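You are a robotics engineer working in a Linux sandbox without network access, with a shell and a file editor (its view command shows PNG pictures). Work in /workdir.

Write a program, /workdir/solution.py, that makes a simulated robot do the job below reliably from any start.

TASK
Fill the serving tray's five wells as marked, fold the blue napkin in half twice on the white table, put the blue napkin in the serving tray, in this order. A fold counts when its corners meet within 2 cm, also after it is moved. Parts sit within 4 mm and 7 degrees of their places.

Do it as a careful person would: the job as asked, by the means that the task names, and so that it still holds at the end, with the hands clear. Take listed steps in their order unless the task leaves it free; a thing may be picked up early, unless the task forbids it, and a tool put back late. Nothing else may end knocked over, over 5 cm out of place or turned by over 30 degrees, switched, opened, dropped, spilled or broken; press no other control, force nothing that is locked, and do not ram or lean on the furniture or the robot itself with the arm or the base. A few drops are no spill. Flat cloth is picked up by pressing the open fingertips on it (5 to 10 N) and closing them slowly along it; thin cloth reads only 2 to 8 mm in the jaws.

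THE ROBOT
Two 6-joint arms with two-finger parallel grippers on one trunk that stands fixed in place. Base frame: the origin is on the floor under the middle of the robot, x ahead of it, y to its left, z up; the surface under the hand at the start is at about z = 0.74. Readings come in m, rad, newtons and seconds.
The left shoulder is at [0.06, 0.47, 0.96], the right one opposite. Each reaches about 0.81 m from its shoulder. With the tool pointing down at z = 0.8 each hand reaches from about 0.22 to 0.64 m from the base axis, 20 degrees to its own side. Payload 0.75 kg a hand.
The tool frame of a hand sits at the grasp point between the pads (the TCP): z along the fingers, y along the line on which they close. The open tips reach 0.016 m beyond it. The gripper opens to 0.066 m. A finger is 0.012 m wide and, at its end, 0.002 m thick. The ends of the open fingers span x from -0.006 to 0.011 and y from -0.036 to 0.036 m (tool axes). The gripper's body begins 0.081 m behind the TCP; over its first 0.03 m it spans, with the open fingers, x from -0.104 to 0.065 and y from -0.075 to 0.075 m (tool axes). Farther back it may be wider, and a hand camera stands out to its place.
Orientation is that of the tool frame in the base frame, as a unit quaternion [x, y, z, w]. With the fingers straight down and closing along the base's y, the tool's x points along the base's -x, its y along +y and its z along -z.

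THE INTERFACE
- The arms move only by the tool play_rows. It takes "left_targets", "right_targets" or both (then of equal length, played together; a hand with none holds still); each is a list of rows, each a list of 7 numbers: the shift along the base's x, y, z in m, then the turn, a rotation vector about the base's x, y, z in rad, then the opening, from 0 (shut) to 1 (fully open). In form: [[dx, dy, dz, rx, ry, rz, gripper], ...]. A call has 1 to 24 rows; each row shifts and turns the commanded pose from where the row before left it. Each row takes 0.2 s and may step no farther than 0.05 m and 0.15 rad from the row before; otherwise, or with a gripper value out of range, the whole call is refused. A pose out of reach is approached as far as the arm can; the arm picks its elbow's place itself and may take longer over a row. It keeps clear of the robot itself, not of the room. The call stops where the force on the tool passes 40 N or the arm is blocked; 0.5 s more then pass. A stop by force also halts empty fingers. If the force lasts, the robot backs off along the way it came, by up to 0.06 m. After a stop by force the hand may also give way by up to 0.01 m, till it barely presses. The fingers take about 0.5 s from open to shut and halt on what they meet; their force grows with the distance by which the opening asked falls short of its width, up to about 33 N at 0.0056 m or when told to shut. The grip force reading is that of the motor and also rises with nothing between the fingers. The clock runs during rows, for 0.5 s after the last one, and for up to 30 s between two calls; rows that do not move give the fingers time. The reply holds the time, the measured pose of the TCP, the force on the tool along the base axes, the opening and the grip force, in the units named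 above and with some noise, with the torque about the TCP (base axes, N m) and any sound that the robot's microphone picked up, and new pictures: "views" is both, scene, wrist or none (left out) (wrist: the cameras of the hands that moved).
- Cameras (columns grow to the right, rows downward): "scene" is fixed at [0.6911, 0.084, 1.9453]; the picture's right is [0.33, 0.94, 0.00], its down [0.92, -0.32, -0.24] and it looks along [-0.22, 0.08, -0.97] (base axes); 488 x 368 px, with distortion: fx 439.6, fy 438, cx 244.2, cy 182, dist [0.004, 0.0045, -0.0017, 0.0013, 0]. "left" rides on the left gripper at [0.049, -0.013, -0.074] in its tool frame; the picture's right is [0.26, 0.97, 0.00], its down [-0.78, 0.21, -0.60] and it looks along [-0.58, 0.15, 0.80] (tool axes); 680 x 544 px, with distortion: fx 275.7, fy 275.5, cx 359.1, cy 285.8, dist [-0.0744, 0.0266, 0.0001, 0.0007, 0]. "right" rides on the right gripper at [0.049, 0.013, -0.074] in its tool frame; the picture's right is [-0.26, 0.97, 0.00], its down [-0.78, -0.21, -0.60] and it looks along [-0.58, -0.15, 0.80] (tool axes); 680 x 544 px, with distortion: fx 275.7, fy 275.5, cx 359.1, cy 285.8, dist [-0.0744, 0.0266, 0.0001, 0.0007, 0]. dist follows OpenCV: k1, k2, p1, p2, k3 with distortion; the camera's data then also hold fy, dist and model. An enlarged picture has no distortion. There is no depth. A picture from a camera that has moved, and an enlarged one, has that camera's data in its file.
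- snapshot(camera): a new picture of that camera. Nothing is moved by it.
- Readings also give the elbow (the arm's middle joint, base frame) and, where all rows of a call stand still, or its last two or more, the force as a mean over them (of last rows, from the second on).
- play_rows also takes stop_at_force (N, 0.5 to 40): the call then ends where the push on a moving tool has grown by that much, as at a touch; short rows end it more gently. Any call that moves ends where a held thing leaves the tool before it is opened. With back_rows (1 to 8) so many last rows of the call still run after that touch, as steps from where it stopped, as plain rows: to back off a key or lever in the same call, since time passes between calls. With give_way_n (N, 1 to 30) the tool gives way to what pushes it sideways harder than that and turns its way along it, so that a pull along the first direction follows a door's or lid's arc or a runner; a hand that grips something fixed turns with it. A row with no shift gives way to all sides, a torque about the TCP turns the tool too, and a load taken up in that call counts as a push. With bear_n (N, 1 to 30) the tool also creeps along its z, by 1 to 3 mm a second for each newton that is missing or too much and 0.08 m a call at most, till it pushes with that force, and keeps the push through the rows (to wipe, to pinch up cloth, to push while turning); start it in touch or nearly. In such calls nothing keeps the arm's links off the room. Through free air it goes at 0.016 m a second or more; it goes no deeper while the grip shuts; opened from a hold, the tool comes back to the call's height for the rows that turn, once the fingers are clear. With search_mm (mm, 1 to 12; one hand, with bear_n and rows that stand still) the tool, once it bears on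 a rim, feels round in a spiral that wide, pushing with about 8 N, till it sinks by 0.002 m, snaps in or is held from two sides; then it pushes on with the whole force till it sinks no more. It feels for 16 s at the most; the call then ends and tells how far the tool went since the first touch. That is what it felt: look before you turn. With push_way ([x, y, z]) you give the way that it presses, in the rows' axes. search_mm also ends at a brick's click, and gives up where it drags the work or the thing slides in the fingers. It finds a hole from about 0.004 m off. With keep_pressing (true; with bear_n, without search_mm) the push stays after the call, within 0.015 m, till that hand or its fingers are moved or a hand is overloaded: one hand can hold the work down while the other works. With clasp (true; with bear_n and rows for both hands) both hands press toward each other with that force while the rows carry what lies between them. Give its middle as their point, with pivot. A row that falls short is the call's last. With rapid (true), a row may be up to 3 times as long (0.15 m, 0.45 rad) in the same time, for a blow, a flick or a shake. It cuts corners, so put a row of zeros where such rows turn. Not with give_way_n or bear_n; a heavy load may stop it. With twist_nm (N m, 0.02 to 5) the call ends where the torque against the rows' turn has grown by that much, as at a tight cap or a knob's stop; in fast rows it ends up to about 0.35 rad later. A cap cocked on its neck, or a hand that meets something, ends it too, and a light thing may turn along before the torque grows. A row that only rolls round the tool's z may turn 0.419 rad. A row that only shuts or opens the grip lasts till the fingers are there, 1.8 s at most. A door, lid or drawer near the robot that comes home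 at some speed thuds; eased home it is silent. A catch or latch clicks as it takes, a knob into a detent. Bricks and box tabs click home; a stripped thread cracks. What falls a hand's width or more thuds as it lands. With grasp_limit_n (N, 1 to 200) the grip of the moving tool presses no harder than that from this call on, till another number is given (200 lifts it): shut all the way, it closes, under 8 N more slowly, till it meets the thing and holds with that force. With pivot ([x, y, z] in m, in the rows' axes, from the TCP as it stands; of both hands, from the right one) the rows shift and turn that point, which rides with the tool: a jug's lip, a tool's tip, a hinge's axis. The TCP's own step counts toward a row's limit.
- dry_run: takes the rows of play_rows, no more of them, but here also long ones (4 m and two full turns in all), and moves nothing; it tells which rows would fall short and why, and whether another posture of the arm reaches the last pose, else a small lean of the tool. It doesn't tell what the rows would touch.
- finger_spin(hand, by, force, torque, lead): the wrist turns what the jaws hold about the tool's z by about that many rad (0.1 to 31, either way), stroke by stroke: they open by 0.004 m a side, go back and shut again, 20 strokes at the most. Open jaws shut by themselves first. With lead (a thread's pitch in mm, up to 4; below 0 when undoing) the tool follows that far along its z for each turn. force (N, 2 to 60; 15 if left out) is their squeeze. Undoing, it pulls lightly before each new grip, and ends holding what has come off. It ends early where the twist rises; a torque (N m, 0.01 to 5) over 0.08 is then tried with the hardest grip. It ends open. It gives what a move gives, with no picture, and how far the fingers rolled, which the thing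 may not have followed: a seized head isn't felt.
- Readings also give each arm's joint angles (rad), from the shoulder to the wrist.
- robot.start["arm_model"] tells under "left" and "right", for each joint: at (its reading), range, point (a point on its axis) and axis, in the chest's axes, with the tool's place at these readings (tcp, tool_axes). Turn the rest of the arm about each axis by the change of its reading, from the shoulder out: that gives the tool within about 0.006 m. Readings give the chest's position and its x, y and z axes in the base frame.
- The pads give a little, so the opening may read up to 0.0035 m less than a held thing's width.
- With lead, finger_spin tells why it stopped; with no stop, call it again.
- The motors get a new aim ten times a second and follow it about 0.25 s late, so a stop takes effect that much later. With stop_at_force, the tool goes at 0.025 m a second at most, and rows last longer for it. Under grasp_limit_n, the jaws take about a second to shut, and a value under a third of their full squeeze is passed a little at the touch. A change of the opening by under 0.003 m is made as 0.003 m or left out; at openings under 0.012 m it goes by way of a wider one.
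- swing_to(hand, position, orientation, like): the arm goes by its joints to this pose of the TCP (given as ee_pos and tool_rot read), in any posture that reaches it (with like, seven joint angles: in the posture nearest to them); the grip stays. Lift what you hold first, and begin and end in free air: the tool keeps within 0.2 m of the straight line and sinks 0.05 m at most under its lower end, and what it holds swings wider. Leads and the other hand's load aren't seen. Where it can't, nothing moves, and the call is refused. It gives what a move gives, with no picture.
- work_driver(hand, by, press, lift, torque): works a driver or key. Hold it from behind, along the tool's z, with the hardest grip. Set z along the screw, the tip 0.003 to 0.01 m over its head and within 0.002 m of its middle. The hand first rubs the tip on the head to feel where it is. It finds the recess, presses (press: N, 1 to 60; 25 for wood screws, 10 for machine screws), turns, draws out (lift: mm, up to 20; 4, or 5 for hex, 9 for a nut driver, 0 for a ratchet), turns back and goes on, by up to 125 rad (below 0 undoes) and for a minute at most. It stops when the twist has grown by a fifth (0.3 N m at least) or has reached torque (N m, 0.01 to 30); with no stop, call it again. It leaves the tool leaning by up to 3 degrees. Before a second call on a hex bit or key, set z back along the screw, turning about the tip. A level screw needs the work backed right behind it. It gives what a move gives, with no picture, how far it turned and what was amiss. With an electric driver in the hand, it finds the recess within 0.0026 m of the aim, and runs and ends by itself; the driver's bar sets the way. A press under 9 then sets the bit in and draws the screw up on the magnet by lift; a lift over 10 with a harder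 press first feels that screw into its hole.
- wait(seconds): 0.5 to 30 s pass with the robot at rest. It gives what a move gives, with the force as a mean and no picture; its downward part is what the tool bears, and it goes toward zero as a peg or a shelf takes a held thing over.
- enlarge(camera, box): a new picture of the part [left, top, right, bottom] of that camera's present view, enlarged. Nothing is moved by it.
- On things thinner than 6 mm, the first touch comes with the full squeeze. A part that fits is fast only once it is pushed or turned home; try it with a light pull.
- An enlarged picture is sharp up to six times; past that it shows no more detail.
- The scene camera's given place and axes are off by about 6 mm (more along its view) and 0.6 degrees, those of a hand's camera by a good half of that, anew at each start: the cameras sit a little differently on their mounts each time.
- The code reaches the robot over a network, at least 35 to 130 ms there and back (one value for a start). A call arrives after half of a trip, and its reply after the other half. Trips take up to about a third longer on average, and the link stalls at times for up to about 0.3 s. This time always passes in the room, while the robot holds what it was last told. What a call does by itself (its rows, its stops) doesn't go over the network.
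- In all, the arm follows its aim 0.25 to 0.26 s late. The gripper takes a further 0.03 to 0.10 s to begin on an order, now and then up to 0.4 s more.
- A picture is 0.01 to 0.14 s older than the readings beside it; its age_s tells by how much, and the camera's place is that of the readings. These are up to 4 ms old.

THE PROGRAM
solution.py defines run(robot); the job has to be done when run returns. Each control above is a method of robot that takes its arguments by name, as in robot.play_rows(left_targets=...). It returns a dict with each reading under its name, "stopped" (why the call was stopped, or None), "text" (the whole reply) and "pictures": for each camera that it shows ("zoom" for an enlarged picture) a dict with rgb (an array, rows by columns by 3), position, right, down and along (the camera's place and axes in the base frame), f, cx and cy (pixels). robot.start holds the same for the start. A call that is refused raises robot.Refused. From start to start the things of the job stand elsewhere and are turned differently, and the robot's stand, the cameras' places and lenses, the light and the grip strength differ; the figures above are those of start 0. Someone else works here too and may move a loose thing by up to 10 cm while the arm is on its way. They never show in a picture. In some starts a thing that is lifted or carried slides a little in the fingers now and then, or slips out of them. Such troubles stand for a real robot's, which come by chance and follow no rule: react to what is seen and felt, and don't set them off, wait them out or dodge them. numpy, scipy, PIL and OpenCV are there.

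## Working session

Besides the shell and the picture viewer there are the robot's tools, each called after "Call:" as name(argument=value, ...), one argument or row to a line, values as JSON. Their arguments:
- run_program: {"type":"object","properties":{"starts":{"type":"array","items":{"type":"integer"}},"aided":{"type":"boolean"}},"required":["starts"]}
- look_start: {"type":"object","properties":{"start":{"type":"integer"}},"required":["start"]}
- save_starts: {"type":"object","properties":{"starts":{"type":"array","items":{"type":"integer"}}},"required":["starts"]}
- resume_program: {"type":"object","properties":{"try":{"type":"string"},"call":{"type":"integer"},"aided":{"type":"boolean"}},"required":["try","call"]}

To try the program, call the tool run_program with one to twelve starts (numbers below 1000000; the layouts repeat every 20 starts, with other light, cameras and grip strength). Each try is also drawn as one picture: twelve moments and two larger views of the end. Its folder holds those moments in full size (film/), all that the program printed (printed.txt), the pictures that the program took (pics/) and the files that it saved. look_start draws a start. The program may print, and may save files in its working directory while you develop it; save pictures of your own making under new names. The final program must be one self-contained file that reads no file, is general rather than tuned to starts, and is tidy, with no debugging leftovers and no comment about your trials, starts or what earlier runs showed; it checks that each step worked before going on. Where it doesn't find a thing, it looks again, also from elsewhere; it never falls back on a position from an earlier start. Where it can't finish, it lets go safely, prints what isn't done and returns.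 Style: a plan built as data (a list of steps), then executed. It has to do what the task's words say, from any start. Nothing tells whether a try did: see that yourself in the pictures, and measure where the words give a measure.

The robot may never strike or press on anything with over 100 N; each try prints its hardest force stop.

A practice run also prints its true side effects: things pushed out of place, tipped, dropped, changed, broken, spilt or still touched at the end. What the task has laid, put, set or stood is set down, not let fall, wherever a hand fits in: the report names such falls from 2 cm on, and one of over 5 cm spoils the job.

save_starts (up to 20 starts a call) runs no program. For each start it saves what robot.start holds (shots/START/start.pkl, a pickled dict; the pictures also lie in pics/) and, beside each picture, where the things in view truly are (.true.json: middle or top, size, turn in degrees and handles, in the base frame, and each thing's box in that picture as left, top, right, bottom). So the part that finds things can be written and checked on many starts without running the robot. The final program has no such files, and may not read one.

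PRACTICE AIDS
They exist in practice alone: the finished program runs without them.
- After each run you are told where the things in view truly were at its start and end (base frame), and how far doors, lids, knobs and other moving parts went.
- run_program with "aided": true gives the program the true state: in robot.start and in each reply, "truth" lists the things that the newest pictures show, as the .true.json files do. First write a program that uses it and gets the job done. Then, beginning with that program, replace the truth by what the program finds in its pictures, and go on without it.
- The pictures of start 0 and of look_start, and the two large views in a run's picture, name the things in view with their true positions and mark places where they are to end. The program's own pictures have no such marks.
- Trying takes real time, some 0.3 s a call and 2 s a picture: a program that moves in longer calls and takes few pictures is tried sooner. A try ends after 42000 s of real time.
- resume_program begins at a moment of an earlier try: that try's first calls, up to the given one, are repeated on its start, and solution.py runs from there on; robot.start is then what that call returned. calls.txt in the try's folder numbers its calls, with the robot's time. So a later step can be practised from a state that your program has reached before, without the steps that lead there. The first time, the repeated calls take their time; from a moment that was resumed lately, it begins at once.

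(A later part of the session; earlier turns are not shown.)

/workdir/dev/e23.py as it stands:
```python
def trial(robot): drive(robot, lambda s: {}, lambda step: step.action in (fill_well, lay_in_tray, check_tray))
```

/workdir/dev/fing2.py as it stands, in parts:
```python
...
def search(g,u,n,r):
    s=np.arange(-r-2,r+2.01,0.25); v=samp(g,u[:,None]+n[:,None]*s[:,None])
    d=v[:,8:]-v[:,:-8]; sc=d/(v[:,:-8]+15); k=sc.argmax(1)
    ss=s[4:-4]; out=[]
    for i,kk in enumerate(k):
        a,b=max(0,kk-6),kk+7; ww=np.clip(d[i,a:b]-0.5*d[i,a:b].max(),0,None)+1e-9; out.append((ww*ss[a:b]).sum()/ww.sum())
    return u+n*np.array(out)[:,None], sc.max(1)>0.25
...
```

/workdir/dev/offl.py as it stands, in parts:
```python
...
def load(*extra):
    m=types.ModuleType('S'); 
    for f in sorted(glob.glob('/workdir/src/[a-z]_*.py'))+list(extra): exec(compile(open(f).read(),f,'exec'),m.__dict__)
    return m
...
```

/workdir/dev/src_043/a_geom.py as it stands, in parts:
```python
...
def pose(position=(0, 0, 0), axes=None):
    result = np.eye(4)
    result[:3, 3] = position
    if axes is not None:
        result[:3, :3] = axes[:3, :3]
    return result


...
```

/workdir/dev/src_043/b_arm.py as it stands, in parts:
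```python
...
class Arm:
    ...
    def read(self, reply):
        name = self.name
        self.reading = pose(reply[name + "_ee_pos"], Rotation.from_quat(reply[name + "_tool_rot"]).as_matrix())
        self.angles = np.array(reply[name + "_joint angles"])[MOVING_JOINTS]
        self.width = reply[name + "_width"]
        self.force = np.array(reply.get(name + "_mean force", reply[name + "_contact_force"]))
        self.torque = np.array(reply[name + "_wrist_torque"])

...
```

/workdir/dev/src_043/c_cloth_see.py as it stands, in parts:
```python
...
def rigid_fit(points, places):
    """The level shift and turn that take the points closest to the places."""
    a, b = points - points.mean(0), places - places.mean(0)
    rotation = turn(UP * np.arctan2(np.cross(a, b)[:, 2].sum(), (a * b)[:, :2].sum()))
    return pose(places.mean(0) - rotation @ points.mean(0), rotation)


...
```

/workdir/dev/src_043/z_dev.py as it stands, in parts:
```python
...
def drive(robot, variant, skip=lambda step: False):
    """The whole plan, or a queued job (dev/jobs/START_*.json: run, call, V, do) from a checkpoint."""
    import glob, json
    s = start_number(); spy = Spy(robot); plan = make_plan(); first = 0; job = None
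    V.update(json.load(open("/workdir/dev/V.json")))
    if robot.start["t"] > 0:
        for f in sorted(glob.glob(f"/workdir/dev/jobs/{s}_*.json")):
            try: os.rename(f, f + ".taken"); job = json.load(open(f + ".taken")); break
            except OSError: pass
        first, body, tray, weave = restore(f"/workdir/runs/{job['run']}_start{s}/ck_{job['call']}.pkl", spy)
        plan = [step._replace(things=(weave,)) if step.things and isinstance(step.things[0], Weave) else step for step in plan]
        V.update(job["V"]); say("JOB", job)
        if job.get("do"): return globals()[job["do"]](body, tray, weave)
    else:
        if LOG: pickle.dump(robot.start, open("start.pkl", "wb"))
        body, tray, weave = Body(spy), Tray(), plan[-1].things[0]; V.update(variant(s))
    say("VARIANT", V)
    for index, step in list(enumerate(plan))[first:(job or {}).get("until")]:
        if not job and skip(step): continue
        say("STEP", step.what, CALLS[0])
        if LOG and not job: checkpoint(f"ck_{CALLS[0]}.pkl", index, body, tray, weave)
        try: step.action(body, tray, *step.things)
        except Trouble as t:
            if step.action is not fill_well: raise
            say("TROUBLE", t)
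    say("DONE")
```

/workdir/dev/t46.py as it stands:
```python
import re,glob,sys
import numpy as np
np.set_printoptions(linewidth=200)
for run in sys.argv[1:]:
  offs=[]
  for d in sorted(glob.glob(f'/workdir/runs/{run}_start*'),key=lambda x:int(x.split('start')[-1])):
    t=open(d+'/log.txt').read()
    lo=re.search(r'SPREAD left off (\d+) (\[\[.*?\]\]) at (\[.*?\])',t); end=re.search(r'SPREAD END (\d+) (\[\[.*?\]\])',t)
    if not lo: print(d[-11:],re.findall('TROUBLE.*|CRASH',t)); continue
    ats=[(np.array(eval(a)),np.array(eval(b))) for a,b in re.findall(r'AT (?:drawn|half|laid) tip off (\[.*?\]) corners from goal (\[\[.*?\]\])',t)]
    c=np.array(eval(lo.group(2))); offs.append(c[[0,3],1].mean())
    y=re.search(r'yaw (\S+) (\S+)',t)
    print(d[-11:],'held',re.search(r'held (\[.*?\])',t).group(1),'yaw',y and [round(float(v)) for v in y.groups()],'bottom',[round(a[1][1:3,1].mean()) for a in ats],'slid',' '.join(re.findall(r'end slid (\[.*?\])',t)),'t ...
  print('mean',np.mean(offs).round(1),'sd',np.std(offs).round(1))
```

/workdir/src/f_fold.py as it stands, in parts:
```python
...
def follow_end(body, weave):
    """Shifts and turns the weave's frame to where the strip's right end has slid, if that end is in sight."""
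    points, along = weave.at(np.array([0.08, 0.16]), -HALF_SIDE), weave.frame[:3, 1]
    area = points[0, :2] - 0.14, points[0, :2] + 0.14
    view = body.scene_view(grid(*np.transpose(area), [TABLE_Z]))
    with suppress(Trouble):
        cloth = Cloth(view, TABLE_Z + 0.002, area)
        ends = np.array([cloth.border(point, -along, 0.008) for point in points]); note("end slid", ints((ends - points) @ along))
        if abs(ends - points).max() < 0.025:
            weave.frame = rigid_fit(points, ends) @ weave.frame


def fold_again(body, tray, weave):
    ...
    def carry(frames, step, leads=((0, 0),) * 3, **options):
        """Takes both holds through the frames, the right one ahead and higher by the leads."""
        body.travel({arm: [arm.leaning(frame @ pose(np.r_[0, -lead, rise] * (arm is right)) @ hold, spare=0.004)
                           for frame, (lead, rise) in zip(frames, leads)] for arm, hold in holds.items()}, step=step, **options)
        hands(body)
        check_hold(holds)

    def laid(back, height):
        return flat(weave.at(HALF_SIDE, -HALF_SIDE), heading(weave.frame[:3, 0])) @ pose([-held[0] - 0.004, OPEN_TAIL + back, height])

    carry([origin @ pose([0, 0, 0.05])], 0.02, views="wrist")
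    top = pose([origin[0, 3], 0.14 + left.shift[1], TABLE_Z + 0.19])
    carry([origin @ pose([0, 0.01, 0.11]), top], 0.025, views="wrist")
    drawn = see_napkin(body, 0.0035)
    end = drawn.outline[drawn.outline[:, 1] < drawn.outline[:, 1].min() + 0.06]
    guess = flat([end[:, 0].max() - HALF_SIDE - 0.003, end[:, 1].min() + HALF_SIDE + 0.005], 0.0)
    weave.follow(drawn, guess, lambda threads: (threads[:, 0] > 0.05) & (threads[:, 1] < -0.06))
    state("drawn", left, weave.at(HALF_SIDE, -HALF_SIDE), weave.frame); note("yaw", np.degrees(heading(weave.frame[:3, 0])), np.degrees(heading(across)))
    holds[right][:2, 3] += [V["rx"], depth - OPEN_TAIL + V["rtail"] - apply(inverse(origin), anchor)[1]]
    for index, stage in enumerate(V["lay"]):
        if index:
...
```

```bash
cd /workdir && cat > dev/t48.py <<'E'
import re,glob,sys
import numpy as np
for run in sys.argv[1:]:
  for d in sorted(glob.glob(f'/workdir/runs/{run}_start*'),key=lambda x:int(x.split('start')[-1])):
    t=open(d+'/log.txt').read()
    if 'AT laid' not in t: continue
    ats=[(np.array(eval(a)),np.array(eval(b))) for a,b in re.findall(r'AT (?:drawn|half|laid) tip off (\[.*?\]) corners from goal (\[\[.*?\]\])',t)]
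    L=t[:t.index('AT drawn')].split('\n'); M=t[t.index('AT drawn'):].split('\n')
    f=lambda l:[np.array(x.split(),float) for x in re.findall(r'[rl] \[(.*?)\]',l)]
    a=f([l for l in L if l.startswith('[')][-1]); b=f([l for l in M if l.startswith('[')][0])
    y=re.search(r'yaw (\S+) (\S+)',t)
    print(d[-11:],'slide',round((ats[1][1][1:3,1]-ats[0][1][1:3,1]).mean()),'tip',ats[0][0],ats[1][0],'R',(b[0]-a[0]).round(),'L',(b[1]-a[1]).round(),'R-L',(a[0]-a[1]).round(),y and round(float(y.group(1)),1),'c0',ats[0][1][0],'nip',re.findall(r'test lift (\S+)',t))
E
python3 dev/t48.py 045 044 043
```

```text
045_start60 slide 0 tip [-55 219 189] [-51 183 154] R [ -1. -47. -23.] L [  5. -36. -35.] R-L [-98. -26.  -0.] 3.5 c0 [-13 258 184] nip ['1.7']
045_start61 slide 8 tip [-47 216 188] [-49 182 155] R [ -2. -48. -23.] L [  0. -34. -34.] R-L [-104.  -26.    1.] 6.3 c0 [  1 244 197] nip ['1.9']
045_start62 slide 8 tip [-45 219 187] [-48 182 154] R [  1. -49. -21.] L [  1. -38. -33.] R-L [-106.  -31.    1.] 7.7 c0 [  4 246 194] nip ['2.0']
045_start63 slide 0 tip [-58 221 188] [-50 182 154] R [ 12. -48. -23.] L [ 11. -38. -34.] R-L [-105.  -28.    1.] 5.8 c0 [ -8 247 196] nip ['1.5']
045_start64 slide 0 tip [-58 223 189] [-50 183 155] R [  9. -45. -23.] L [ 11. -39. -34.] R-L [-101.  -31.   -2.] 4.9 c0 [-11 259 185] nip ['2.3']
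045_start65 slide 6 tip [-43 219 189] [-49 182 156] R [ -0. -54. -25.] L [ -2. -38. -33.] R-L [-108.  -27.    1.] 7.3 c0 [  1 250 195] nip ['2.4']
045_start67 slide 0 tip [-51 223 188] [-46 183 155] R [  6. -50. -20.] L [  8. -39. -32.] R-L [-106.  -30.   -1.] 6.5 c0 [ -4 250 194] nip ['1.8']
045_start68 slide 7 tip [-43 215 187] [-49 183 157] R [ -6. -56. -22.] L [ -3. -33. -30.] R-L [-99. -25.   0.] 8.8 c0 [  8 242 199] nip ['1.7']
045_start70 slide 8 tip [-37 218 188] [-46 184 155] R [-13. -56. -26.] L [ -6. -36. -33.] R-L [-103.  -24.    2.] 6.9 c0 [  6 245 198] nip ['1.5']
045_start71 slide 6 tip [-45 220 187] [-50 182 156] R [ -5. -58. -23.] L [ -1. -39. -32.] R-L [-101.  -25.    1.] 7.1 c0 [  3 245 199] nip ['2.3']
045_start74 slide 0 tip [-56 226 187] [-49 185 155] R [  5. -53. -25.] L [  9. -41. -32.] R-L [-101.  -27.    3.] 4.2 c0 [-23 272 184] nip ['2.1']
045_start77 slide 7 tip [-52 219 189] [-51 181 155] R [  0. -43. -22.] L [  3. -37. -34.] R-L [-101.  -30.   -2.] 4.4 c0 [ -5 256 193] nip ['1.8']
044_start60 slide 9 tip [-40 218 188] [-53  76  88] R [   2. -172. -106.] L [   3. -143. -100.] R-L [-95. -29.   1.] None c0 [ -9 257 168] nip ['1.7']
044_start61 slide -1 tip [-54 221 188] [-48  77  87] R [  21. -174. -105.] L [  22. -142. -101.] R-L [-102.  -29.    1.] None c0 [ -4 247 198] nip ['2.4']
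044_start62 slide 2 tip [-48 217 187] [-51  77  86] R [  22. -167. -101.] L [  16. -140. -101.] R-L [-105.  -33.   -1.] None c0 [ -1 245 192] nip ['2.2']
044_start63 slide 4 tip [-47 218 188] [-49  76  86] R [  23. -177. -102.] L [  18. -142. -102.] R-L [-104.  -28.    0.] None c0 [  4 242 192] nip ['1.9']
044_start64 slide 0 tip [-56 223 188] [-51  76  87] R [  21. -174. -101.] L [  20. -146. -101.] R-L [-100.  -29.   -3.] None c0 [ -7 253 199] nip ['2.3']
044_start65 slide 8 tip [-39 220 187] [-48  77  88] R [   8. -176. -105.] L [   6. -144. -100.] R-L [-104.  -28.    3.] None c0 [  7 247 190] nip ['1.8']
044_start67 slide 0 tip [-54 223 187] [-50  77  85] R [  16. -175. -101.] L [  15. -146. -102.] R-L [-105.  -29.   -2.] None c0 [ -6 253 191] nip ['2.0']
044_start68 slide 10 tip [-39 215 187] [-51  77  85] R [  12. -176. -103.] L [   6. -139. -103.] R-L [-106.  -28.    1.] None c0 [ 10 239 198] nip ['1.7']
044_start70 slide 8 tip [-40 220 188] [-48  78  88] R [  11. -182. -107.] L [  10. -142. -100.] R-L [-104.  -25.    2.] None c0 [  4 246 197] nip ['2.3']
044_start71 slide 6 tip [-45 222 186] [-52  78  87] R [  15. -182. -105.] L [  12. -144.  -99.] R-L [-101.  -26.    4.] None c0 [  1 254 198] nip ['2.3']
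044_start74 slide 3 tip [-49 226 187] [-50  77  85] R [  16. -184. -107.] L [  15. -148. -102.] R-L [-102.  -26.    2.] None c0 [-11 267 182] nip ['2.1']
044_start77 slide 3 tip [-48 217 188] [-49  77  87] R [  27. -178. -104.] L [  20. -139. -101.] R-L [-104.  -29.    0.] None c0 [  2 242 197] nip ['1.8']
043_start60 slide 10 tip [-39 218 187] [-50  88  68] R [  16. -170. -120.] L [   8. -130. -119.] R-L [-105.  -30.    1.] None c0 [ 11 240 197] nip ['2.0']
043_start61 slide 2 tip [-49 223 187] [-51  88  68] R [   0. -158. -120.] L [   1. -135. -119.] R-L [-106.  -31.    2.] None c0 [-10 263 196] nip ['1.9']
043_start62 slide 7 tip [-42 219 186] [-51  87  70] R [  18. -170. -117.] L [   9. -133. -117.] R-L [-104.  -31.    0.] None c0 [  9 243 195] nip ['2.0']
043_start63 slide 10 tip [-47 220 188] [-54  87  69] R [  19. -171. -118.] L [   9. -134. -119.] R-L [-103.  -27.   -1.] None c0 [  1 251 199] nip ['1.5']
043_start64 slide 0 tip [-57 224 187] [-53  90  69] R [  13. -166. -117.] L [  15. -134. -118.] R-L [-97. -29.  -1.] None c0 [-10 255 197] nip ['2.1']
043_start65 slide 8 tip [-42 223 186] [-49  90  68] R [   4. -170. -120.] L [   2. -134. -118.] R-L [-101.  -27.    2.] None c0 [ -3 264 179] nip ['1.8']
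043_start67 slide 0 tip [-54 218 188] [-46  89  69] R [  19. -160. -121.] L [  18. -128. -119.] R-L [-104.  -32.   -1.] None c0 [ -7 249 190] nip ['2.2']
043_start68 slide 9 tip [-41 217 187] [-53  88  70] R [  11. -167. -118.] L [   6. -131. -117.] R-L [-102.  -33.    0.] None c0 [  8 243 194] nip ['1.7']
043_start70 slide 10 tip [-38 215 188] [-50  87  69] R [  -4. -164. -120.] L [  -3. -129. -120.] R-L [-105.  -24.    0.] None c0 [  5 244 198] nip ['2.3']
043_start71 slide 9 tip [-43 217 186] [-52  90  68] R [  14. -168. -117.] L [   6. -128. -118.] R-L [-106.  -27.    1.] None c0 [  3 246 195] nip ['2.0']
043_start74 slide 4 tip [-49 221 188] [-50  89  70] R [  14. -169. -121.] L [  10. -132. -118.] R-L [-104.  -25.    1.] None c0 [ -7 263 194] nip ['1.9']
043_start77 slide 5 tip [-52 223 188] [-53  88  68] R [  12. -167. -120.] L [   9. -135. -120.] R-L [-100.  -29.    0.] None c0 [-10 266 190] nip ['1.8']
```

```bash
cd /workdir && python3 - <<'E'
import re,json
p='src/f_fold.py'; t=open(p).read()
t=t.replace('''        if abs(ends - points).max() < 0.025:
            weave.frame = rigid_fit(points, ends) @ weave.frame
''','''        if abs(ends - points).max() < 0.025:
            weave.frame = pose(ends[1] - points[1] + 0.002 * along) @ weave.frame
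''')
t=t.replace('''    carry([origin @ pose([0, 0.01, 0.11]), top], 0.025, views="wrist")''','''    carry([origin @ pose([0, 0.01, 0.11]), top], 0.025, [V["draw"]] * 2, views="wrist")''')
open(p,'w').write(t)
V=json.load(open('dev/V.json'))
V['lay']=[[[0.145,0.156,-0.011,-0.008]],[[0.06,0.088,0.0,-0.004]],[[0.018,0.05,0.0,0]],[[0.016,0.03,0,0],[0.018,0.014,0,0]]]; V['looks']=[2]; V['draw']=[0,-0.008]
json.dump(V,open('dev/V.json','w'))
E
dev/build.sh dev/e23.py
```

```text
built
```

Call:
run_program(
  starts=[60,61,62,63,64,65,67,68,70,71,74,77],
  aided=true,
)

```text
start 60: the program ran to its end; ended at 125 s after 63 calls; force stops 0; side effects: none; picture: runs/046_start60/film.png
truly, at the start (base frame, m): serving tray middle [0.568, 0.34, 0.756], turned 86.0 degrees; juice glass middle [0.585, 0.424, 0.786], turned 86.0 degrees; green dip pot middle [0.676, 0.372, 0.769], turned 86.0 degrees; yellow butter pot middle [0.668, 0.272, 0.767], turned 86.0 degrees; white salt shaker middle [0.571, 0.245, 0.773], turned 86.0 degrees; black pepper shaker middle [0.578, 0.329, 0.773], turned 86.0 degrees; blue napkin middle [0.445, -0.02, 0.74], its own corners [[0.261, 0.169, 0.741], [0.259, -0.194, 0.741], [0.62, -0.203, 0.741], [0.622, 0.161, 0.741]], 100% lying open; white table top [0.52, 0.13, 0.74], turned -90.0 degrees; serving tray top [0.61, 0.337, 0.746], turned 86.0 degrees
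truly, at the end (base frame, m): serving tray middle [0.568, 0.34, 0.756], turned 86.0 degrees; juice glass middle [0.585, 0.424, 0.786], turned 86.0 degrees; green dip pot middle [0.676, 0.372, 0.769], turned 86.0 degrees; yellow butter pot middle [0.668, 0.272, 0.767], turned 86.0 degrees; white salt shaker middle [0.571, 0.245, 0.773], turned 86.0 degrees; black pepper shaker middle [0.578, 0.329, 0.773], turned 86.0 degrees; blue napkin middle [0.447, -0.001, 0.744], its own corners [[0.54, -0.084, 0.741], [0.543, -0.073, 0.741], [0.542, -0.078, 0.741], [0.531, -0.088, 0.742]], 26% lying open; white table top [0.52, 0.13, 0.74], turned -90.0 degrees; serving tray top [0.61, 0.337, 0.746], turned 86.0 degrees; yellow screw cap middle [0.28, -0.493, 0.757], turned 0.0 degrees; blue screw cap middle [0.28, -0.558, 0.757], turned 0.0 degrees; red screw cap middle [0.28, -0.428, 0.757], turned 0.0 degrees; white dripper middle [0.355, -0.501, 0.76], turned 0.0 degrees; green screw cap middle [0.28, -0.623, 0.757], turned 0.0 degrees; white dripper middle [0.355, -0.549, 0.76], turned 0.0 degrees; white dripper middle [0.355, -0.453, 0.76], turned 0.0 degrees

start 61: the program ran to its end; ended at 128 s after 66 calls; force stops 0; side effects: none; picture: runs/046_start61/film.png
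truly, at the start (base frame, m): serving tray middle [0.503, 0.396, 0.756], turned -98.0 degrees; juice glass middle [0.481, 0.313, 0.786], turned -98.0 degrees; green dip pot middle [0.393, 0.371, 0.769], turned -98.0 degrees; yellow butter pot middle [0.407, 0.47, 0.767], turned -98.0 degrees; white salt shaker middle [0.506, 0.492, 0.773], turned -98.0 degrees; black pepper shaker middle [0.494, 0.407, 0.773], turned -98.0 degrees; blue napkin middle [0.485, -0.081, 0.74], its own corners [[0.329, 0.131, 0.741], [0.28, -0.227, 0.741], [0.633, -0.286, 0.741], [0.685, 0.074, 0.741]], 100% lying open; white table top [0.52, 0.13, 0.74], turned -90.0 degrees; serving tray top [0.462, 0.402, 0.746], turned -98.0 degrees
truly, at the end (base frame, m): serving tray middle [0.503, 0.396, 0.756], turned -98.0 degrees; juice glass middle [0.481, 0.313, 0.786], turned -98.0 degrees; green dip pot middle [0.393, 0.371, 0.769], turned -98.0 degrees; yellow butter pot middle [0.407, 0.47, 0.767], turned -98.0 degrees; white salt shaker middle [0.506, 0.492, 0.773], turned -98.0 degrees; black pepper shaker middle [0.494, 0.407, 0.773], turned -98.0 degrees; blue napkin middle [0.456, -0.012, 0.743], its own corners [[0.562, -0.089, 0.741], [0.556, -0.064, 0.741], [0.558, -0.067, 0.742], [0.553, -0.093, 0.741]], 27% lying open; white table top [0.52, 0.13, 0.74], turned -90.0 degrees; serving tray top [0.462, 0.402, 0.746], turned -98.0 degrees; yellow screw cap middle [0.28, -0.493, 0.757], turned 0.0 degrees; blue screw cap middle [0.28, -0.558, 0.757], turned 0.0 degrees; red screw cap middle [0.28, -0.428, 0.757], turned 0.0 degrees; white dripper middle [0.355, -0.501, 0.76], turned 0.0 degrees; white dripper middle [0.355, -0.549, 0.76], turned 0.0 degrees; white dripper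 middle [0.355, -0.453, 0.76], turned 0.0 degrees; green screw cap middle [0.28, -0.623, 0.757], turned 0.0 degrees

start 62: the program ran to its end; ended at 140 s after 72 calls; force stops 0; side effects: none; picture: runs/046_start62/film.png
truly, at the start (base frame, m): serving tray middle [0.565, 0.343, 0.756], turned -88.0 degrees; juice glass middle [0.557, 0.258, 0.786], turned -88.0 degrees; green dip pot middle [0.461, 0.3, 0.769], turned -88.0 degrees; yellow butter pot middle [0.458, 0.4, 0.767], turned -88.0 degrees; white salt shaker middle [0.552, 0.438, 0.773], turned -88.0 degrees; black pepper shaker middle [0.554, 0.353, 0.773], turned -88.0 degrees; blue napkin middle [0.442, -0.074, 0.74], its own corners [[0.27, 0.125, 0.741], [0.247, -0.237, 0.741], [0.606, -0.266, 0.741], [0.628, 0.096, 0.741]], 100% lying open; white table top [0.52, 0.13, 0.74], turned -90.0 degrees; serving tray top [0.523, 0.342, 0.746], turned -88.0 degrees
truly, at the end (base frame, m): serving tray middle [0.565, 0.343, 0.756], turned -88.0 degrees; juice glass middle [0.557, 0.258, 0.786], turned -88.0 degrees; green dip pot middle [0.461, 0.3, 0.769], turned -88.0 degrees; yellow butter pot middle [0.458, 0.4, 0.767], turned -88.0 degrees; white salt shaker middle [0.552, 0.438, 0.773], turned -88.0 degrees; black pepper shaker middle [0.554, 0.353, 0.773], turned -88.0 degrees; blue napkin middle [0.47, 0.002, 0.744], its own corners [[0.571, -0.074, 0.741], [0.568, -0.062, 0.741], [0.568, -0.066, 0.741], [0.562, -0.077, 0.741]], 26% lying open; white table top [0.52, 0.13, 0.74], turned -90.0 degrees; serving tray top [0.523, 0.342, 0.746], turned -88.0 degrees; yellow screw cap middle [0.28, -0.493, 0.757], turned 0.0 degrees; blue screw cap middle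 [0.28, -0.558, 0.757], turned 0.0 degrees; red screw cap middle [0.28, -0.428, 0.757], turned 0.0 degrees; white dripper middle [0.355, -0.501, 0.76], turned 0.0 degrees; white dripper middle [0.355, -0.549, 0.76], turned 0.0 degrees; white dripper middle [0.355, -0.453, 0.76], turned 0.0 degrees; green screw cap middle [0.28, -0.623, 0.757], turned 0.0 degrees

start 63: the program ran to its end; ended at 124 s after 63 calls; force stops 0; side effects: none; picture: runs/046_start63/film.png
truly, at the start (base frame, m): serving tray middle [0.558, 0.372, 0.756], turned -77.0 degrees; juice glass middle [0.567, 0.287, 0.786], turned -77.0 degrees; green dip pot middle [0.464, 0.31, 0.769], turned -77.0 degrees; yellow butter pot middle [0.442, 0.408, 0.767], turned -77.0 degrees; white salt shaker middle [0.527, 0.463, 0.773], turned -77.0 degrees; black pepper shaker middle [0.546, 0.38, 0.773], turned -77.0 degrees; blue napkin middle [0.495, -0.02, 0.74], its own corners [[0.311, 0.169, 0.741], [0.309, -0.194, 0.741], [0.67, -0.203, 0.741], [0.672, 0.161, 0.741]], 100% lying open; white table top [0.57, 0.13, 0.74], turned -90.0 degrees; serving tray top [0.517, 0.363, 0.746], turned -77.0 degrees
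truly, at the end (base frame, m): serving tray middle [0.558, 0.372, 0.756], turned -77.0 degrees; juice glass middle [0.567, 0.287, 0.786], turned -77.0 degrees; green dip pot middle [0.464, 0.31, 0.769], turned -77.0 degrees; yellow butter pot middle [0.442, 0.408, 0.767], turned -77.0 degrees; white salt shaker middle [0.527, 0.463, 0.773], turned -77.0 degrees; black pepper shaker middle [0.546, 0.38, 0.773], turned -77.0 degrees; blue napkin middle [0.463, 0.0, 0.743], its own corners [[0.566, -0.08, 0.741], [0.56, -0.063, 0.741], [0.561, -0.066, 0.742], [0.555, -0.084, 0.741]], 26% lying open; white table top [0.57, 0.13, 0.74], turned -90.0 degrees; serving tray top [0.517, 0.363, 0.746], turned -77.0 degrees; yellow screw cap middle [0.33, -0.493, 0.757], turned 0.0 degrees; red screw cap middle [0.33, -0.428, 0.757], turned 0.0 degrees; blue screw cap middle [0.33, -0.558, 0.757], turned 0.0 degrees; white dripper middle [0.405, -0.453, 0.76], turned 0.0 degrees; white dripper middle [0.405, -0.501, 0.76], turned 0.0 degrees; green screw cap middle [0.33, -0.623, 0.757], turned 0.0 degrees; white dripper middle [0.405, -0.549, 0.76], turned 0.0 degrees

start 64: the program ran to its end; ended at 140 s after 71 calls; force stops 0; side effects: none; picture: runs/046_start64/film.png
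truly, at the start (base frame, m): serving tray middle [0.465, 0.354, 0.756], turned -94.0 degrees; juice glass middle [0.45, 0.27, 0.786], turned -94.0 degrees; green dip pot middle [0.358, 0.321, 0.769], turned -94.0 degrees; yellow butter pot middle [0.364, 0.421, 0.767], turned -94.0 degrees; white salt shaker middle [0.461, 0.45, 0.773], turned -94.0 degrees; black pepper shaker middle [0.456, 0.365, 0.773], turned -94.0 degrees; blue napkin middle [0.477, -0.009, 0.74], its own corners [[0.269, 0.152, 0.741], [0.318, -0.206, 0.741], [0.675, -0.165, 0.741], [0.626, 0.194, 0.741]], 100% lying open; white table top [0.57, 0.13, 0.74], turned -90.0 degrees; serving tray top [0.424, 0.357, 0.746], turned -94.0 degrees
truly, at the end (base frame, m): serving tray middle [0.465, 0.354, 0.756], turned -94.0 degrees; juice glass middle [0.45, 0.27, 0.786], turned -94.0 degrees; green dip pot middle [0.358, 0.321, 0.769], turned -94.0 degrees; yellow butter pot middle [0.364, 0.421, 0.767], turned -94.0 degrees; white salt shaker middle [0.461, 0.45, 0.773], turned -94.0 degrees; black pepper shaker middle [0.456, 0.365, 0.773], turned -94.0 degrees; blue napkin middle [0.449, -0.02, 0.744], its own corners [[0.569, -0.066, 0.745], [0.56, -0.042, 0.741], [0.563, -0.046, 0.742], [0.562, -0.072, 0.741]], 27% lying open; white table top [0.57, 0.13, 0.74], turned -90.0 degrees; serving tray top [0.424, 0.357, 0.746], turned -94.0 degrees; yellow screw cap middle [0.33, -0.493, 0.757], turned 0.0 degrees; blue screw cap middle [0.33, -0.558, 0.757], turned 0.0 degrees; red screw cap middle [0.33, -0.428, 0.757], turned 0.0 degrees; green screw cap middle [0.33, -0.623, 0.757], turned 0.0 degrees; white dripper middle [0.405, -0.501, 0.76], turned 0.0 degrees; white dripper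 middle [0.405, -0.549, 0.76], turned 0.0 degrees; dripper stand middle [0.405, -0.525, 0.748], turned -90.0 degrees

start 65: the program ran to its end; ended at 122 s after 63 calls; force stops 0; side effects: none; picture: runs/046_start65/film.png
truly, at the start (base frame, m): serving tray middle [0.476, 0.392, 0.756], turned 81.0 degrees; juice glass middle [0.499, 0.475, 0.786], turned 81.0 degrees; green dip pot middle [0.586, 0.416, 0.769], turned 81.0 degrees; yellow butter pot middle [0.57, 0.317, 0.767], turned 81.0 degrees; white salt shaker middle [0.471, 0.297, 0.773], turned 81.0 degrees; black pepper shaker middle [0.484, 0.381, 0.773], turned 81.0 degrees; blue napkin middle [0.479, -0.053, 0.74], its own corners [[0.296, 0.136, 0.741], [0.293, -0.227, 0.741], [0.653, -0.236, 0.741], [0.656, 0.127, 0.741]], 100% lying open; white table top [0.57, 0.13, 0.74], turned -90.0 degrees; serving tray top [0.517, 0.386, 0.746], turned 81.0 degrees
truly, at the end (base frame, m): serving tray middle [0.476, 0.392, 0.756], turned 81.0 degrees; juice glass middle [0.499, 0.475, 0.786], turned 81.0 degrees; green dip pot middle [0.586, 0.416, 0.769], turned 81.0 degrees; yellow butter pot middle [0.57, 0.317, 0.767], turned 81.0 degrees; white salt shaker middle [0.471, 0.297, 0.773], turned 81.0 degrees; black pepper shaker middle [0.484, 0.381, 0.773], turned 81.0 degrees; blue napkin middle [0.454, 0.008, 0.743], its own corners [[0.548, -0.072, 0.742], [0.543, -0.076, 0.741], [0.542, -0.079, 0.741], [0.537, -0.077, 0.742]], 27% lying open; white table top [0.57, 0.13, 0.74], turned -90.0 degrees; serving tray top [0.517, 0.386, 0.746], turned 81.0 degrees; yellow screw cap middle [0.33, -0.493, 0.757], turned 0.0 degrees; blue screw cap middle [0.33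, -0.558, 0.757], turned 0.0 degrees; red screw cap middle [0.33, -0.428, 0.757], turned 0.0 degrees; green screw cap middle [0.33, -0.623, 0.757], turned 0.0 degrees; white dripper middle [0.405, -0.501, 0.76], turned 0.0 degrees; white dripper middle [0.405, -0.453, 0.76], turned 0.0 degrees; white dripper middle [0.405, -0.549, 0.76], turned 0.0 degrees

start 67: the program ran to its end; ended at 121 s after 63 calls; force stops 0; side effects: none; picture: runs/046_start67/film.png
truly, at the start (base frame, m): serving tray middle [0.461, 0.385, 0.756], turned 177.0 degrees; juice glass middle [0.377, 0.399, 0.786], turned 177.0 degrees; green dip pot middle [0.427, 0.492, 0.769], turned 177.0 degrees; yellow butter pot middle [0.526, 0.487, 0.767], turned 177.0 degrees; white salt shaker middle [0.557, 0.39, 0.773], turned 177.0 degrees; black pepper shaker middle [0.472, 0.394, 0.773], turned 177.0 degrees; blue napkin middle [0.481, -0.078, 0.74], its own corners [[0.306, 0.119, 0.741], [0.288, -0.244, 0.741], [0.647, -0.268, 0.741], [0.665, 0.094, 0.741]], 100% lying open; white table top [0.57, 0.13, 0.74], turned -90.0 degrees; serving tray top [0.463, 0.426, 0.746], turned 177.0 degrees
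truly, at the end (base frame, m): serving tray middle [0.461, 0.385, 0.756], turned 177.0 degrees; juice glass middle [0.377, 0.399, 0.786], turned 177.0 degrees; green dip pot middle [0.427, 0.492, 0.769], turned 177.0 degrees; yellow butter pot middle [0.526, 0.487, 0.767], turned 177.0 degrees; white salt shaker middle [0.557, 0.39, 0.773], turned 177.0 degrees; black pepper shaker middle [0.472, 0.394, 0.773], turned 177.0 degrees; blue napkin middle [0.459, 0.004, 0.744], its own corners [[0.558, -0.075, 0.742], [0.554, -0.067, 0.741], [0.554, -0.07, 0.741], [0.548, -0.077, 0.742]], 26% lying open; white table top [0.57, 0.13, 0.74], turned -90.0 degrees; serving tray top [0.463, 0.426, 0.746], turned 177.0 degrees; yellow screw cap middle [0.33, -0.493, 0.757], turned 0.0 degrees; red screw cap middle [0.33, -0.428, 0.757], turned 0.0 degrees; blue screw cap middle [0.33, -0.558, 0.757], turned 0.0 degrees; green screw cap middle [0.33, -0.623, 0.757], turned 0.0 degrees; white dripper middle [0.405, -0.501, 0.76], turned 0.0 degrees; white dripper middle [0.405, -0.453, 0.76], turned 0.0 degrees; white dripper middle [0.405, -0.549, 0.76], turned 0.0 degrees

start 68: the program ran to its end; ended at 139 s after 69 calls; force stops 0; side effects: none; picture: runs/046_start68/film.png
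truly, at the start (base frame, m): serving tray middle [0.453, 0.354, 0.756], turned -94.0 degrees; juice glass middle [0.437, 0.27, 0.786], turned -94.0 degrees; green dip pot middle [0.346, 0.321, 0.769], turned -94.0 degrees; yellow butter pot middle [0.352, 0.421, 0.767], turned -94.0 degrees; white salt shaker middle [0.449, 0.45, 0.773], turned -94.0 degrees; black pepper shaker middle [0.444, 0.365, 0.773], turned -94.0 degrees; blue napkin middle [0.424, -0.084, 0.74], its own corners [[0.265, 0.126, 0.741], [0.219, -0.234, 0.741], [0.575, -0.287, 0.741], [0.621, 0.074, 0.741]], 100% lying open; white table top [0.52, 0.08, 0.74], turned -90.0 degrees; serving tray top [0.412, 0.357, 0.746], turned -94.0 degrees
truly, at the end (base frame, m): serving tray middle [0.453, 0.354, 0.756], turned -94.0 degrees; juice glass middle [0.437, 0.27, 0.786], turned -94.0 degrees; green dip pot middle [0.346, 0.321, 0.769], turned -94.0 degrees; yellow butter pot middle [0.352, 0.421, 0.767], turned -94.0 degrees; white salt shaker middle [0.449, 0.45, 0.773], turned -94.0 degrees; black pepper shaker middle [0.444, 0.365, 0.773], turned -94.0 degrees; blue napkin middle [0.448, -0.027, 0.744], its own corners [[0.521, 0.03, 0.742], [0.565, -0.044, 0.741], [0.566, -0.049, 0.741], [0.526, -0.001, 0.747]], 25% lying open; white table top [0.52, 0.08, 0.74], turned -90.0 degrees; serving tray top [0.412, 0.357, 0.746], turned -94.0 degrees; yellow screw cap middle [0.28, -0.543, 0.757], turned 0.0 degrees; red screw cap middle [0.28, -0.478, 0.757], turned 0.0 degrees; blue screw cap middle [0.28, -0.608, 0.757], turned 0.0 degrees; white dripper middle [0.355, -0.503, 0.76], turned 0.0 degrees; white dripper middle [0.355, -0.551, 0.76], turned 0.0 degrees; white dripper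 middle [0.355, -0.599, 0.76], turned 0.0 degrees; dripper stand middle [0.355, -0.575, 0.748], turned -90.0 degrees

start 70: the program ran to its end; ended at 137 s after 72 calls; force stops 0; side effects: none; picture: runs/046_start70/film.png
truly, at the start (base frame, m): serving tray middle [0.608, 0.373, 0.756], turned -12.0 degrees; juice glass middle [0.69, 0.347, 0.786], turned -12.0 degrees; green dip pot middle [0.627, 0.263, 0.769], turned -12.0 degrees; yellow butter pot middle [0.529, 0.283, 0.767], turned -12.0 degrees; white salt shaker middle [0.513, 0.383, 0.773], turned -12.0 degrees; black pepper shaker middle [0.597, 0.366, 0.773], turned -12.0 degrees; blue napkin middle [0.506, -0.069, 0.74], its own corners [[0.336, 0.132, 0.741], [0.309, -0.229, 0.741], [0.667, -0.263, 0.741], [0.695, 0.099, 0.741]], 100% lying open; white table top [0.57, 0.13, 0.74], turned -90.0 degrees; serving tray top [0.6, 0.333, 0.746], turned -12.0 degrees
truly, at the end (base frame, m): serving tray middle [0.608, 0.373, 0.756], turned -12.0 degrees; juice glass middle [0.69, 0.347, 0.786], turned -12.0 degrees; green dip pot middle [0.627, 0.263, 0.769], turned -12.0 degrees; yellow butter pot middle [0.529, 0.283, 0.767], turned -12.0 degrees; white salt shaker middle [0.513, 0.383, 0.773], turned -12.0 degrees; black pepper shaker middle [0.597, 0.366, 0.773], turned -12.0 degrees; blue napkin middle [0.443, -0.009, 0.744], its own corners [[0.54, -0.087, 0.743], [0.539, -0.083, 0.741], [0.538, -0.087, 0.741], [0.533, -0.085, 0.742]], 27% lying open; white table top [0.57, 0.13, 0.74], turned -90.0 degrees; serving tray top [0.6, 0.333, 0.746], turned -12.0 degrees; yellow screw cap middle [0.33, -0.493, 0.757], turned 0.0 degrees; blue screw cap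 middle [0.33, -0.558, 0.757], turned 0.0 degrees; red screw cap middle [0.33, -0.428, 0.757], turned 0.0 degrees; green screw cap middle [0.33, -0.623, 0.757], turned 0.0 degrees; white dripper middle [0.405, -0.501, 0.76], turned 0.0 degrees; white dripper middle [0.405, -0.549, 0.76], turned 0.0 degrees; white dripper middle [0.405, -0.453, 0.76], turned 0.0 degrees

start 71: the program ran to its end; ended at 120 s after 63 calls; force stops 0; side effects: none; picture: runs/046_start71/film.png
truly, at the start (base frame, m): serving tray middle [0.527, 0.384, 0.756], turned 85.0 degrees; juice glass middle [0.544, 0.468, 0.786], turned 85.0 degrees; green dip pot middle [0.635, 0.415, 0.769], turned 85.0 degrees; yellow butter pot middle [0.627, 0.316, 0.767], turned 85.0 degrees; white salt shaker middle [0.529, 0.289, 0.773], turned 85.0 degrees; black pepper shaker middle [0.536, 0.373, 0.773], turned 85.0 degrees; blue napkin middle [0.467, -0.003, 0.74], its own corners [[0.259, 0.158, 0.741], [0.308, -0.202, 0.741], [0.665, -0.159, 0.741], [0.616, 0.201, 0.741]], 100% lying open; white table top [0.52, 0.18, 0.74], turned -90.0 degrees; serving tray top [0.569, 0.381, 0.746], turned 85.0 degrees; red screw cap middle [0.28, -0.378, 0.757], turned 0.0 degrees
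truly, at the end (base frame, m): serving tray middle [0.527, 0.384, 0.756], turned 85.0 degrees; juice glass middle [0.544, 0.468, 0.786], turned 85.0 degrees; green dip pot middle [0.635, 0.415, 0.769], turned 85.0 degrees; yellow butter pot middle [0.627, 0.316, 0.767], turned 85.0 degrees; white salt shaker middle [0.529, 0.289, 0.773], turned 85.0 degrees; black pepper shaker middle [0.536, 0.373, 0.773], turned 85.0 degrees; blue napkin middle [0.451, -0.002, 0.744], its own corners [[0.549, -0.086, 0.741], [0.546, -0.07, 0.741], [0.544, -0.074, 0.742], [0.538, -0.088, 0.741]], 26% lying open; white table top [0.52, 0.18, 0.74], turned -90.0 degrees; serving tray top [0.569, 0.381, 0.746], turned 85.0 degrees; blue screw cap middle [0.28, -0.508, 0.757], turned 0.0 degrees; yellow screw cap middle [0.28, -0.443, 0.757], turned 0.0 degrees; green screw cap middle [0.28, -0.573, 0.757], turned 0.0 degrees; white dripper middle [0.355, -0.499, 0.76], turned 0.0 degrees; red screw cap middle [0.28, -0.378, 0.757], turned 0.0 degrees; white dripper middle [0.355, -0.451, 0.76], turned 0.0 degrees; white dripper middle [0.355, -0.547, 0.76], turned 0.0 degrees

start 74: the program ran to its end; ended at 123 s after 63 calls; force stops 0; side effects: none; picture: runs/046_start74/film.png
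truly, at the start (base frame, m): serving tray middle [0.528, 0.38, 0.756], turned -174.0 degrees; juice glass middle [0.442, 0.38, 0.786], turned -174.0 degrees; green dip pot middle [0.476, 0.48, 0.769], turned -174.0 degrees; yellow butter pot middle [0.576, 0.491, 0.767], turned -174.0 degrees; white salt shaker middle [0.621, 0.4, 0.773], turned -174.0 degrees; black pepper shaker middle [0.537, 0.391, 0.773], turned -174.0 degrees; blue napkin middle [0.434, -0.046, 0.74], its own corners [[0.232, 0.123, 0.741], [0.268, -0.239, 0.741], [0.627, -0.209, 0.741], [0.59, 0.152, 0.741]], 100% lying open; white table top [0.52, 0.13, 0.74], turned -90.0 degrees; serving tray top [0.523, 0.421, 0.746], turned -174.0 degrees
truly, at the end (base frame, m): serving tray middle [0.528, 0.38, 0.756], turned -174.0 degrees; juice glass middle [0.442, 0.38, 0.786], turned -174.0 degrees; green dip pot middle [0.476, 0.48, 0.769], turned -174.0 degrees; yellow butter pot middle [0.576, 0.491, 0.767], turned -174.0 degrees; white salt shaker middle [0.621, 0.4, 0.773], turned -174.0 degrees; black pepper shaker middle [0.537, 0.391, 0.773], turned -174.0 degrees; blue napkin middle [0.454, 0.0, 0.744], its own corners [[0.555, -0.075, 0.742], [0.55, -0.069, 0.741], [0.551, -0.072, 0.742], [0.543, -0.078, 0.742]], 27% lying open; white table top [0.52, 0.13, 0.74], turned -90.0 degrees; serving tray top [0.523, 0.421, 0.746], turned -174.0 degrees; yellow screw cap middle [0.28, -0.493, 0.757], turned 0.0 degrees; red screw cap middle [0.28, -0.428, 0.757], turned 0.0 degrees; blue screw cap middle [0.28, -0.558, 0.757], turned 0.0 degrees; white dripper middle [0.355, -0.501, 0.76], turned 0.0 degrees; white dripper middle [0.355, -0.453, 0.76], turned 0.0 degrees; white dripper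 middle [0.355, -0.549, 0.76], turned 0.0 degrees; dripper stand middle [0.355, -0.525, 0.748], turned -90.0 degrees

start 77: the program ran to its end; ended at 140 s after 71 calls; force stops 0; side effects: none; picture: runs/046_start77/film.png
truly, at the start (base frame, m): serving tray middle [0.561, 0.351, 0.756], turned 78.0 degrees; juice glass middle [0.588, 0.432, 0.786], turned 78.0 degrees; green dip pot middle [0.672, 0.369, 0.769], turned 78.0 degrees; yellow butter pot middle [0.652, 0.271, 0.767], turned 78.0 degrees; white salt shaker middle [0.552, 0.256, 0.773], turned 78.0 degrees; black pepper shaker middle [0.569, 0.339, 0.773], turned 78.0 degrees; blue napkin middle [0.495, -0.02, 0.74], its own corners [[0.311, 0.169, 0.741], [0.309, -0.194, 0.741], [0.67, -0.203, 0.741], [0.672, 0.161, 0.741]], 100% lying open; white table top [0.57, 0.13, 0.74], turned -90.0 degrees; serving tray top [0.602, 0.343, 0.746], turned 78.0 degrees
truly, at the end (base frame, m): serving tray middle [0.561, 0.351, 0.756], turned 78.0 degrees; juice glass middle [0.588, 0.432, 0.786], turned 78.0 degrees; green dip pot middle [0.672, 0.369, 0.769], turned 78.0 degrees; yellow butter pot middle [0.652, 0.271, 0.767], turned 78.0 degrees; white salt shaker middle [0.552, 0.256, 0.773], turned 78.0 degrees; black pepper shaker middle [0.569, 0.339, 0.773], turned 78.0 degrees; blue napkin middle [0.457, -0.005, 0.744], its own corners [[0.546, -0.094, 0.743], [0.534, -0.087, 0.741], [0.541, -0.084, 0.741], [0.535, -0.106, 0.741]], 26% lying open; white table top [0.57, 0.13, 0.74], turned -90.0 degrees; serving tray top [0.602, 0.343, 0.746], turned 78.0 degrees; yellow screw cap middle [0.33, -0.493, 0.757], turned 0.0 degrees; blue screw cap middle [0.33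, -0.558, 0.757], turned 0.0 degrees; red screw cap middle [0.33, -0.428, 0.757], turned 0.0 degrees; green screw cap middle [0.33, -0.623, 0.757], turned 0.0 degrees; white dripper middle [0.405, -0.501, 0.76], turned 0.0 degrees; white dripper middle [0.405, -0.453, 0.76], turned 0.0 degrees; white dripper middle [0.405, -0.549, 0.76], turned 0.0 degrees
```

```bash
cd /workdir && python3 dev/t46.py 046; python3 dev/t48.py 046
```

```text
046_start60 held [48, 29, -8] yaw [4, 1] bottom [2, 2, 2, 2, 2] slid [-1, -2] tip [-53  54  15] x [ -3 -12] off [ -8 -12] 19 top 0.767 
046_start61 held [44, 29, -11] yaw [7, 1] bottom [2, 2, 2, 2, 2] slid [-1, -2] tip [-49  53  16] x [ 2 -8] off [-24 -27] 30 top 0.761 
046_start62 held [43, 29, -8] yaw [9, 1] bottom [2, 2, 2, 2, 2] slid [-1, -3] tip [-44  53  16] x [ 1 -8] off [-10 -12] 16 top 0.773 
046_start63 held [44, 27, -8] yaw [9, 2] bottom [2, 1, 1, 1, 1] slid [-1, -2] tip [-49  53  15] x [ 3 -9] off [-16 -19] 22 top 0.762 
046_start64 held [45, 28, -7] yaw [8, 1] bottom [2, 2, 2, 2, 4] slid [-1, -2] tip [-50  55  15] x [ 5 -3] off [-23 -28] 30 top 0.76 
046_start65 held [43, 31, -11] yaw [1, 1] bottom [2, 2, 2, 2, 2] slid [-1, -2] tip [-45  52  19] x [ 6 -6] off [5 1] 12 top 0.764 
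046_start67 held [44, 29, -9] yaw [4, 1] bottom [2, 2, 2, 2, 0] slid [-1, -2] tip [-46  54  16] x [ 3 -7] off [-7 -8] 12 top 0.766 
046_start68 held [46, 30, -10] yaw [9, 0] bottom [3, 4, 5, 4, 3] slid [-2, 0] tip [-51  55  14] x [-32 -32] off [83 51] 91 top 0.766 
046_start70 held [42, 29, -10] yaw [5, 1] bottom [2, 2, 2, 2, 3] slid [-1, -2] tip [-44  52  17] x [ 1 -6] off [-2  0] 7 top 0.766 
046_start71 held [43, 29, -10] yaw [6, 2] bottom [2, 2, 2, 2, 2] slid [-1, -2] tip [-46  52  18] x [ 3 -9] off [-14 -15] 20 top 0.761 
046_start74 held [44, 28, -8] yaw [5, 2] bottom [0, 0, 0, 0, -6] slid [-1, -2] tip [-47  53  15] x [ 4 -8] off [-5 -7] 13 top 0.768 
046_start77 held [44, 27, -8] yaw [3, -1] bottom [-1, -1, -1, 0, -10] slid [-1, -2] tip [-48  54  13] x [ 8 -4] off [ -9 -21] 23 top 0.77 
mean -5.3 sd 23.3
046_start60 slide 0 tip [-54 219 189] [-53 183 154] R [ -3. -36. -34.] L [  2. -36. -35.] R-L [-97. -25.  -8.] 3.8 c0 [-12 257 180] nip ['1.7']
046_start61 slide 0 tip [-52 220 188] [-49 183 155] R [  1. -42. -36.] L [  7. -37. -33.] R-L [-102.  -28.   -7.] 7.4 c0 [ -2 246 198] nip ['1.9']
046_start62 slide 0 tip [-52 220 187] [-46 181 154] R [  7. -48. -38.] L [ 10. -38. -33.] R-L [-106.  -25.   -4.] 8.7 c0 [ -2 246 195] nip ['2.2']
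046_start63 slide 0 tip [-54 222 188] [-50 182 153] R [  8. -46. -36.] L [  8. -40. -34.] R-L [-103.  -28.   -7.] 8.9 c0 [ -2 245 195] nip ['1.9']
046_start64 slide 0 tip [-50 222 187] [-49 180 156] R [  2. -43. -34.] L [  5. -42. -31.] R-L [-102.  -30.   -7.] 8.1 c0 [ -2 249 193] nip ['1.9']
046_start65 slide 0 tip [-60 227 188] [-49 182 155] R [  8. -36. -36.] L [ 11. -45. -34.] R-L [-106.  -28.   -7.] 0.8 c0 [-17 264 196] nip ['1.8']
046_start67 slide 0 tip [-59 223 187] [-47 183 155] R [  9. -38. -30.] L [ 14. -40. -32.] R-L [-104.  -28.  -10.] 4.3 c0 [-16 257 191] nip ['1.8']
046_start68 slide 0 tip [-43 218 188] [-50 183 157] R [ -5. -47. -34.] L [ -3. -37. -31.] R-L [-98. -26.  -8.] 9.1 c0 [  7 243 197] nip ['1.4']
046_start70 slide 0 tip [-55 228 187] [-46 180 156] R [  4. -46. -35.] L [ 11. -47. -31.] R-L [-105.  -25.   -7.] 4.6 c0 [-10 255 194] nip ['1.9']
046_start71 slide 0 tip [-55 226 186] [-48 182 156] R [  5. -45. -36.] L [ 10. -44. -30.] R-L [-102.  -29.   -5.] 5.9 c0 [ -9 254 193] nip ['2.0']
046_start74 slide 0 tip [-54 219 187] [-49 185 156] R [  4. -37. -37.] L [  8. -34. -31.] R-L [-102.  -26.   -5.] 5.5 c0 [-12 258 182] nip ['2.3']
046_start77 slide 0 tip [-65 222 188] [-49 183 155] R [ 12. -31. -34.] L [ 17. -39. -33.] R-L [-105.  -30.   -8.] 2.5 c0 [-16 249 189] nip ['1.6']
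```

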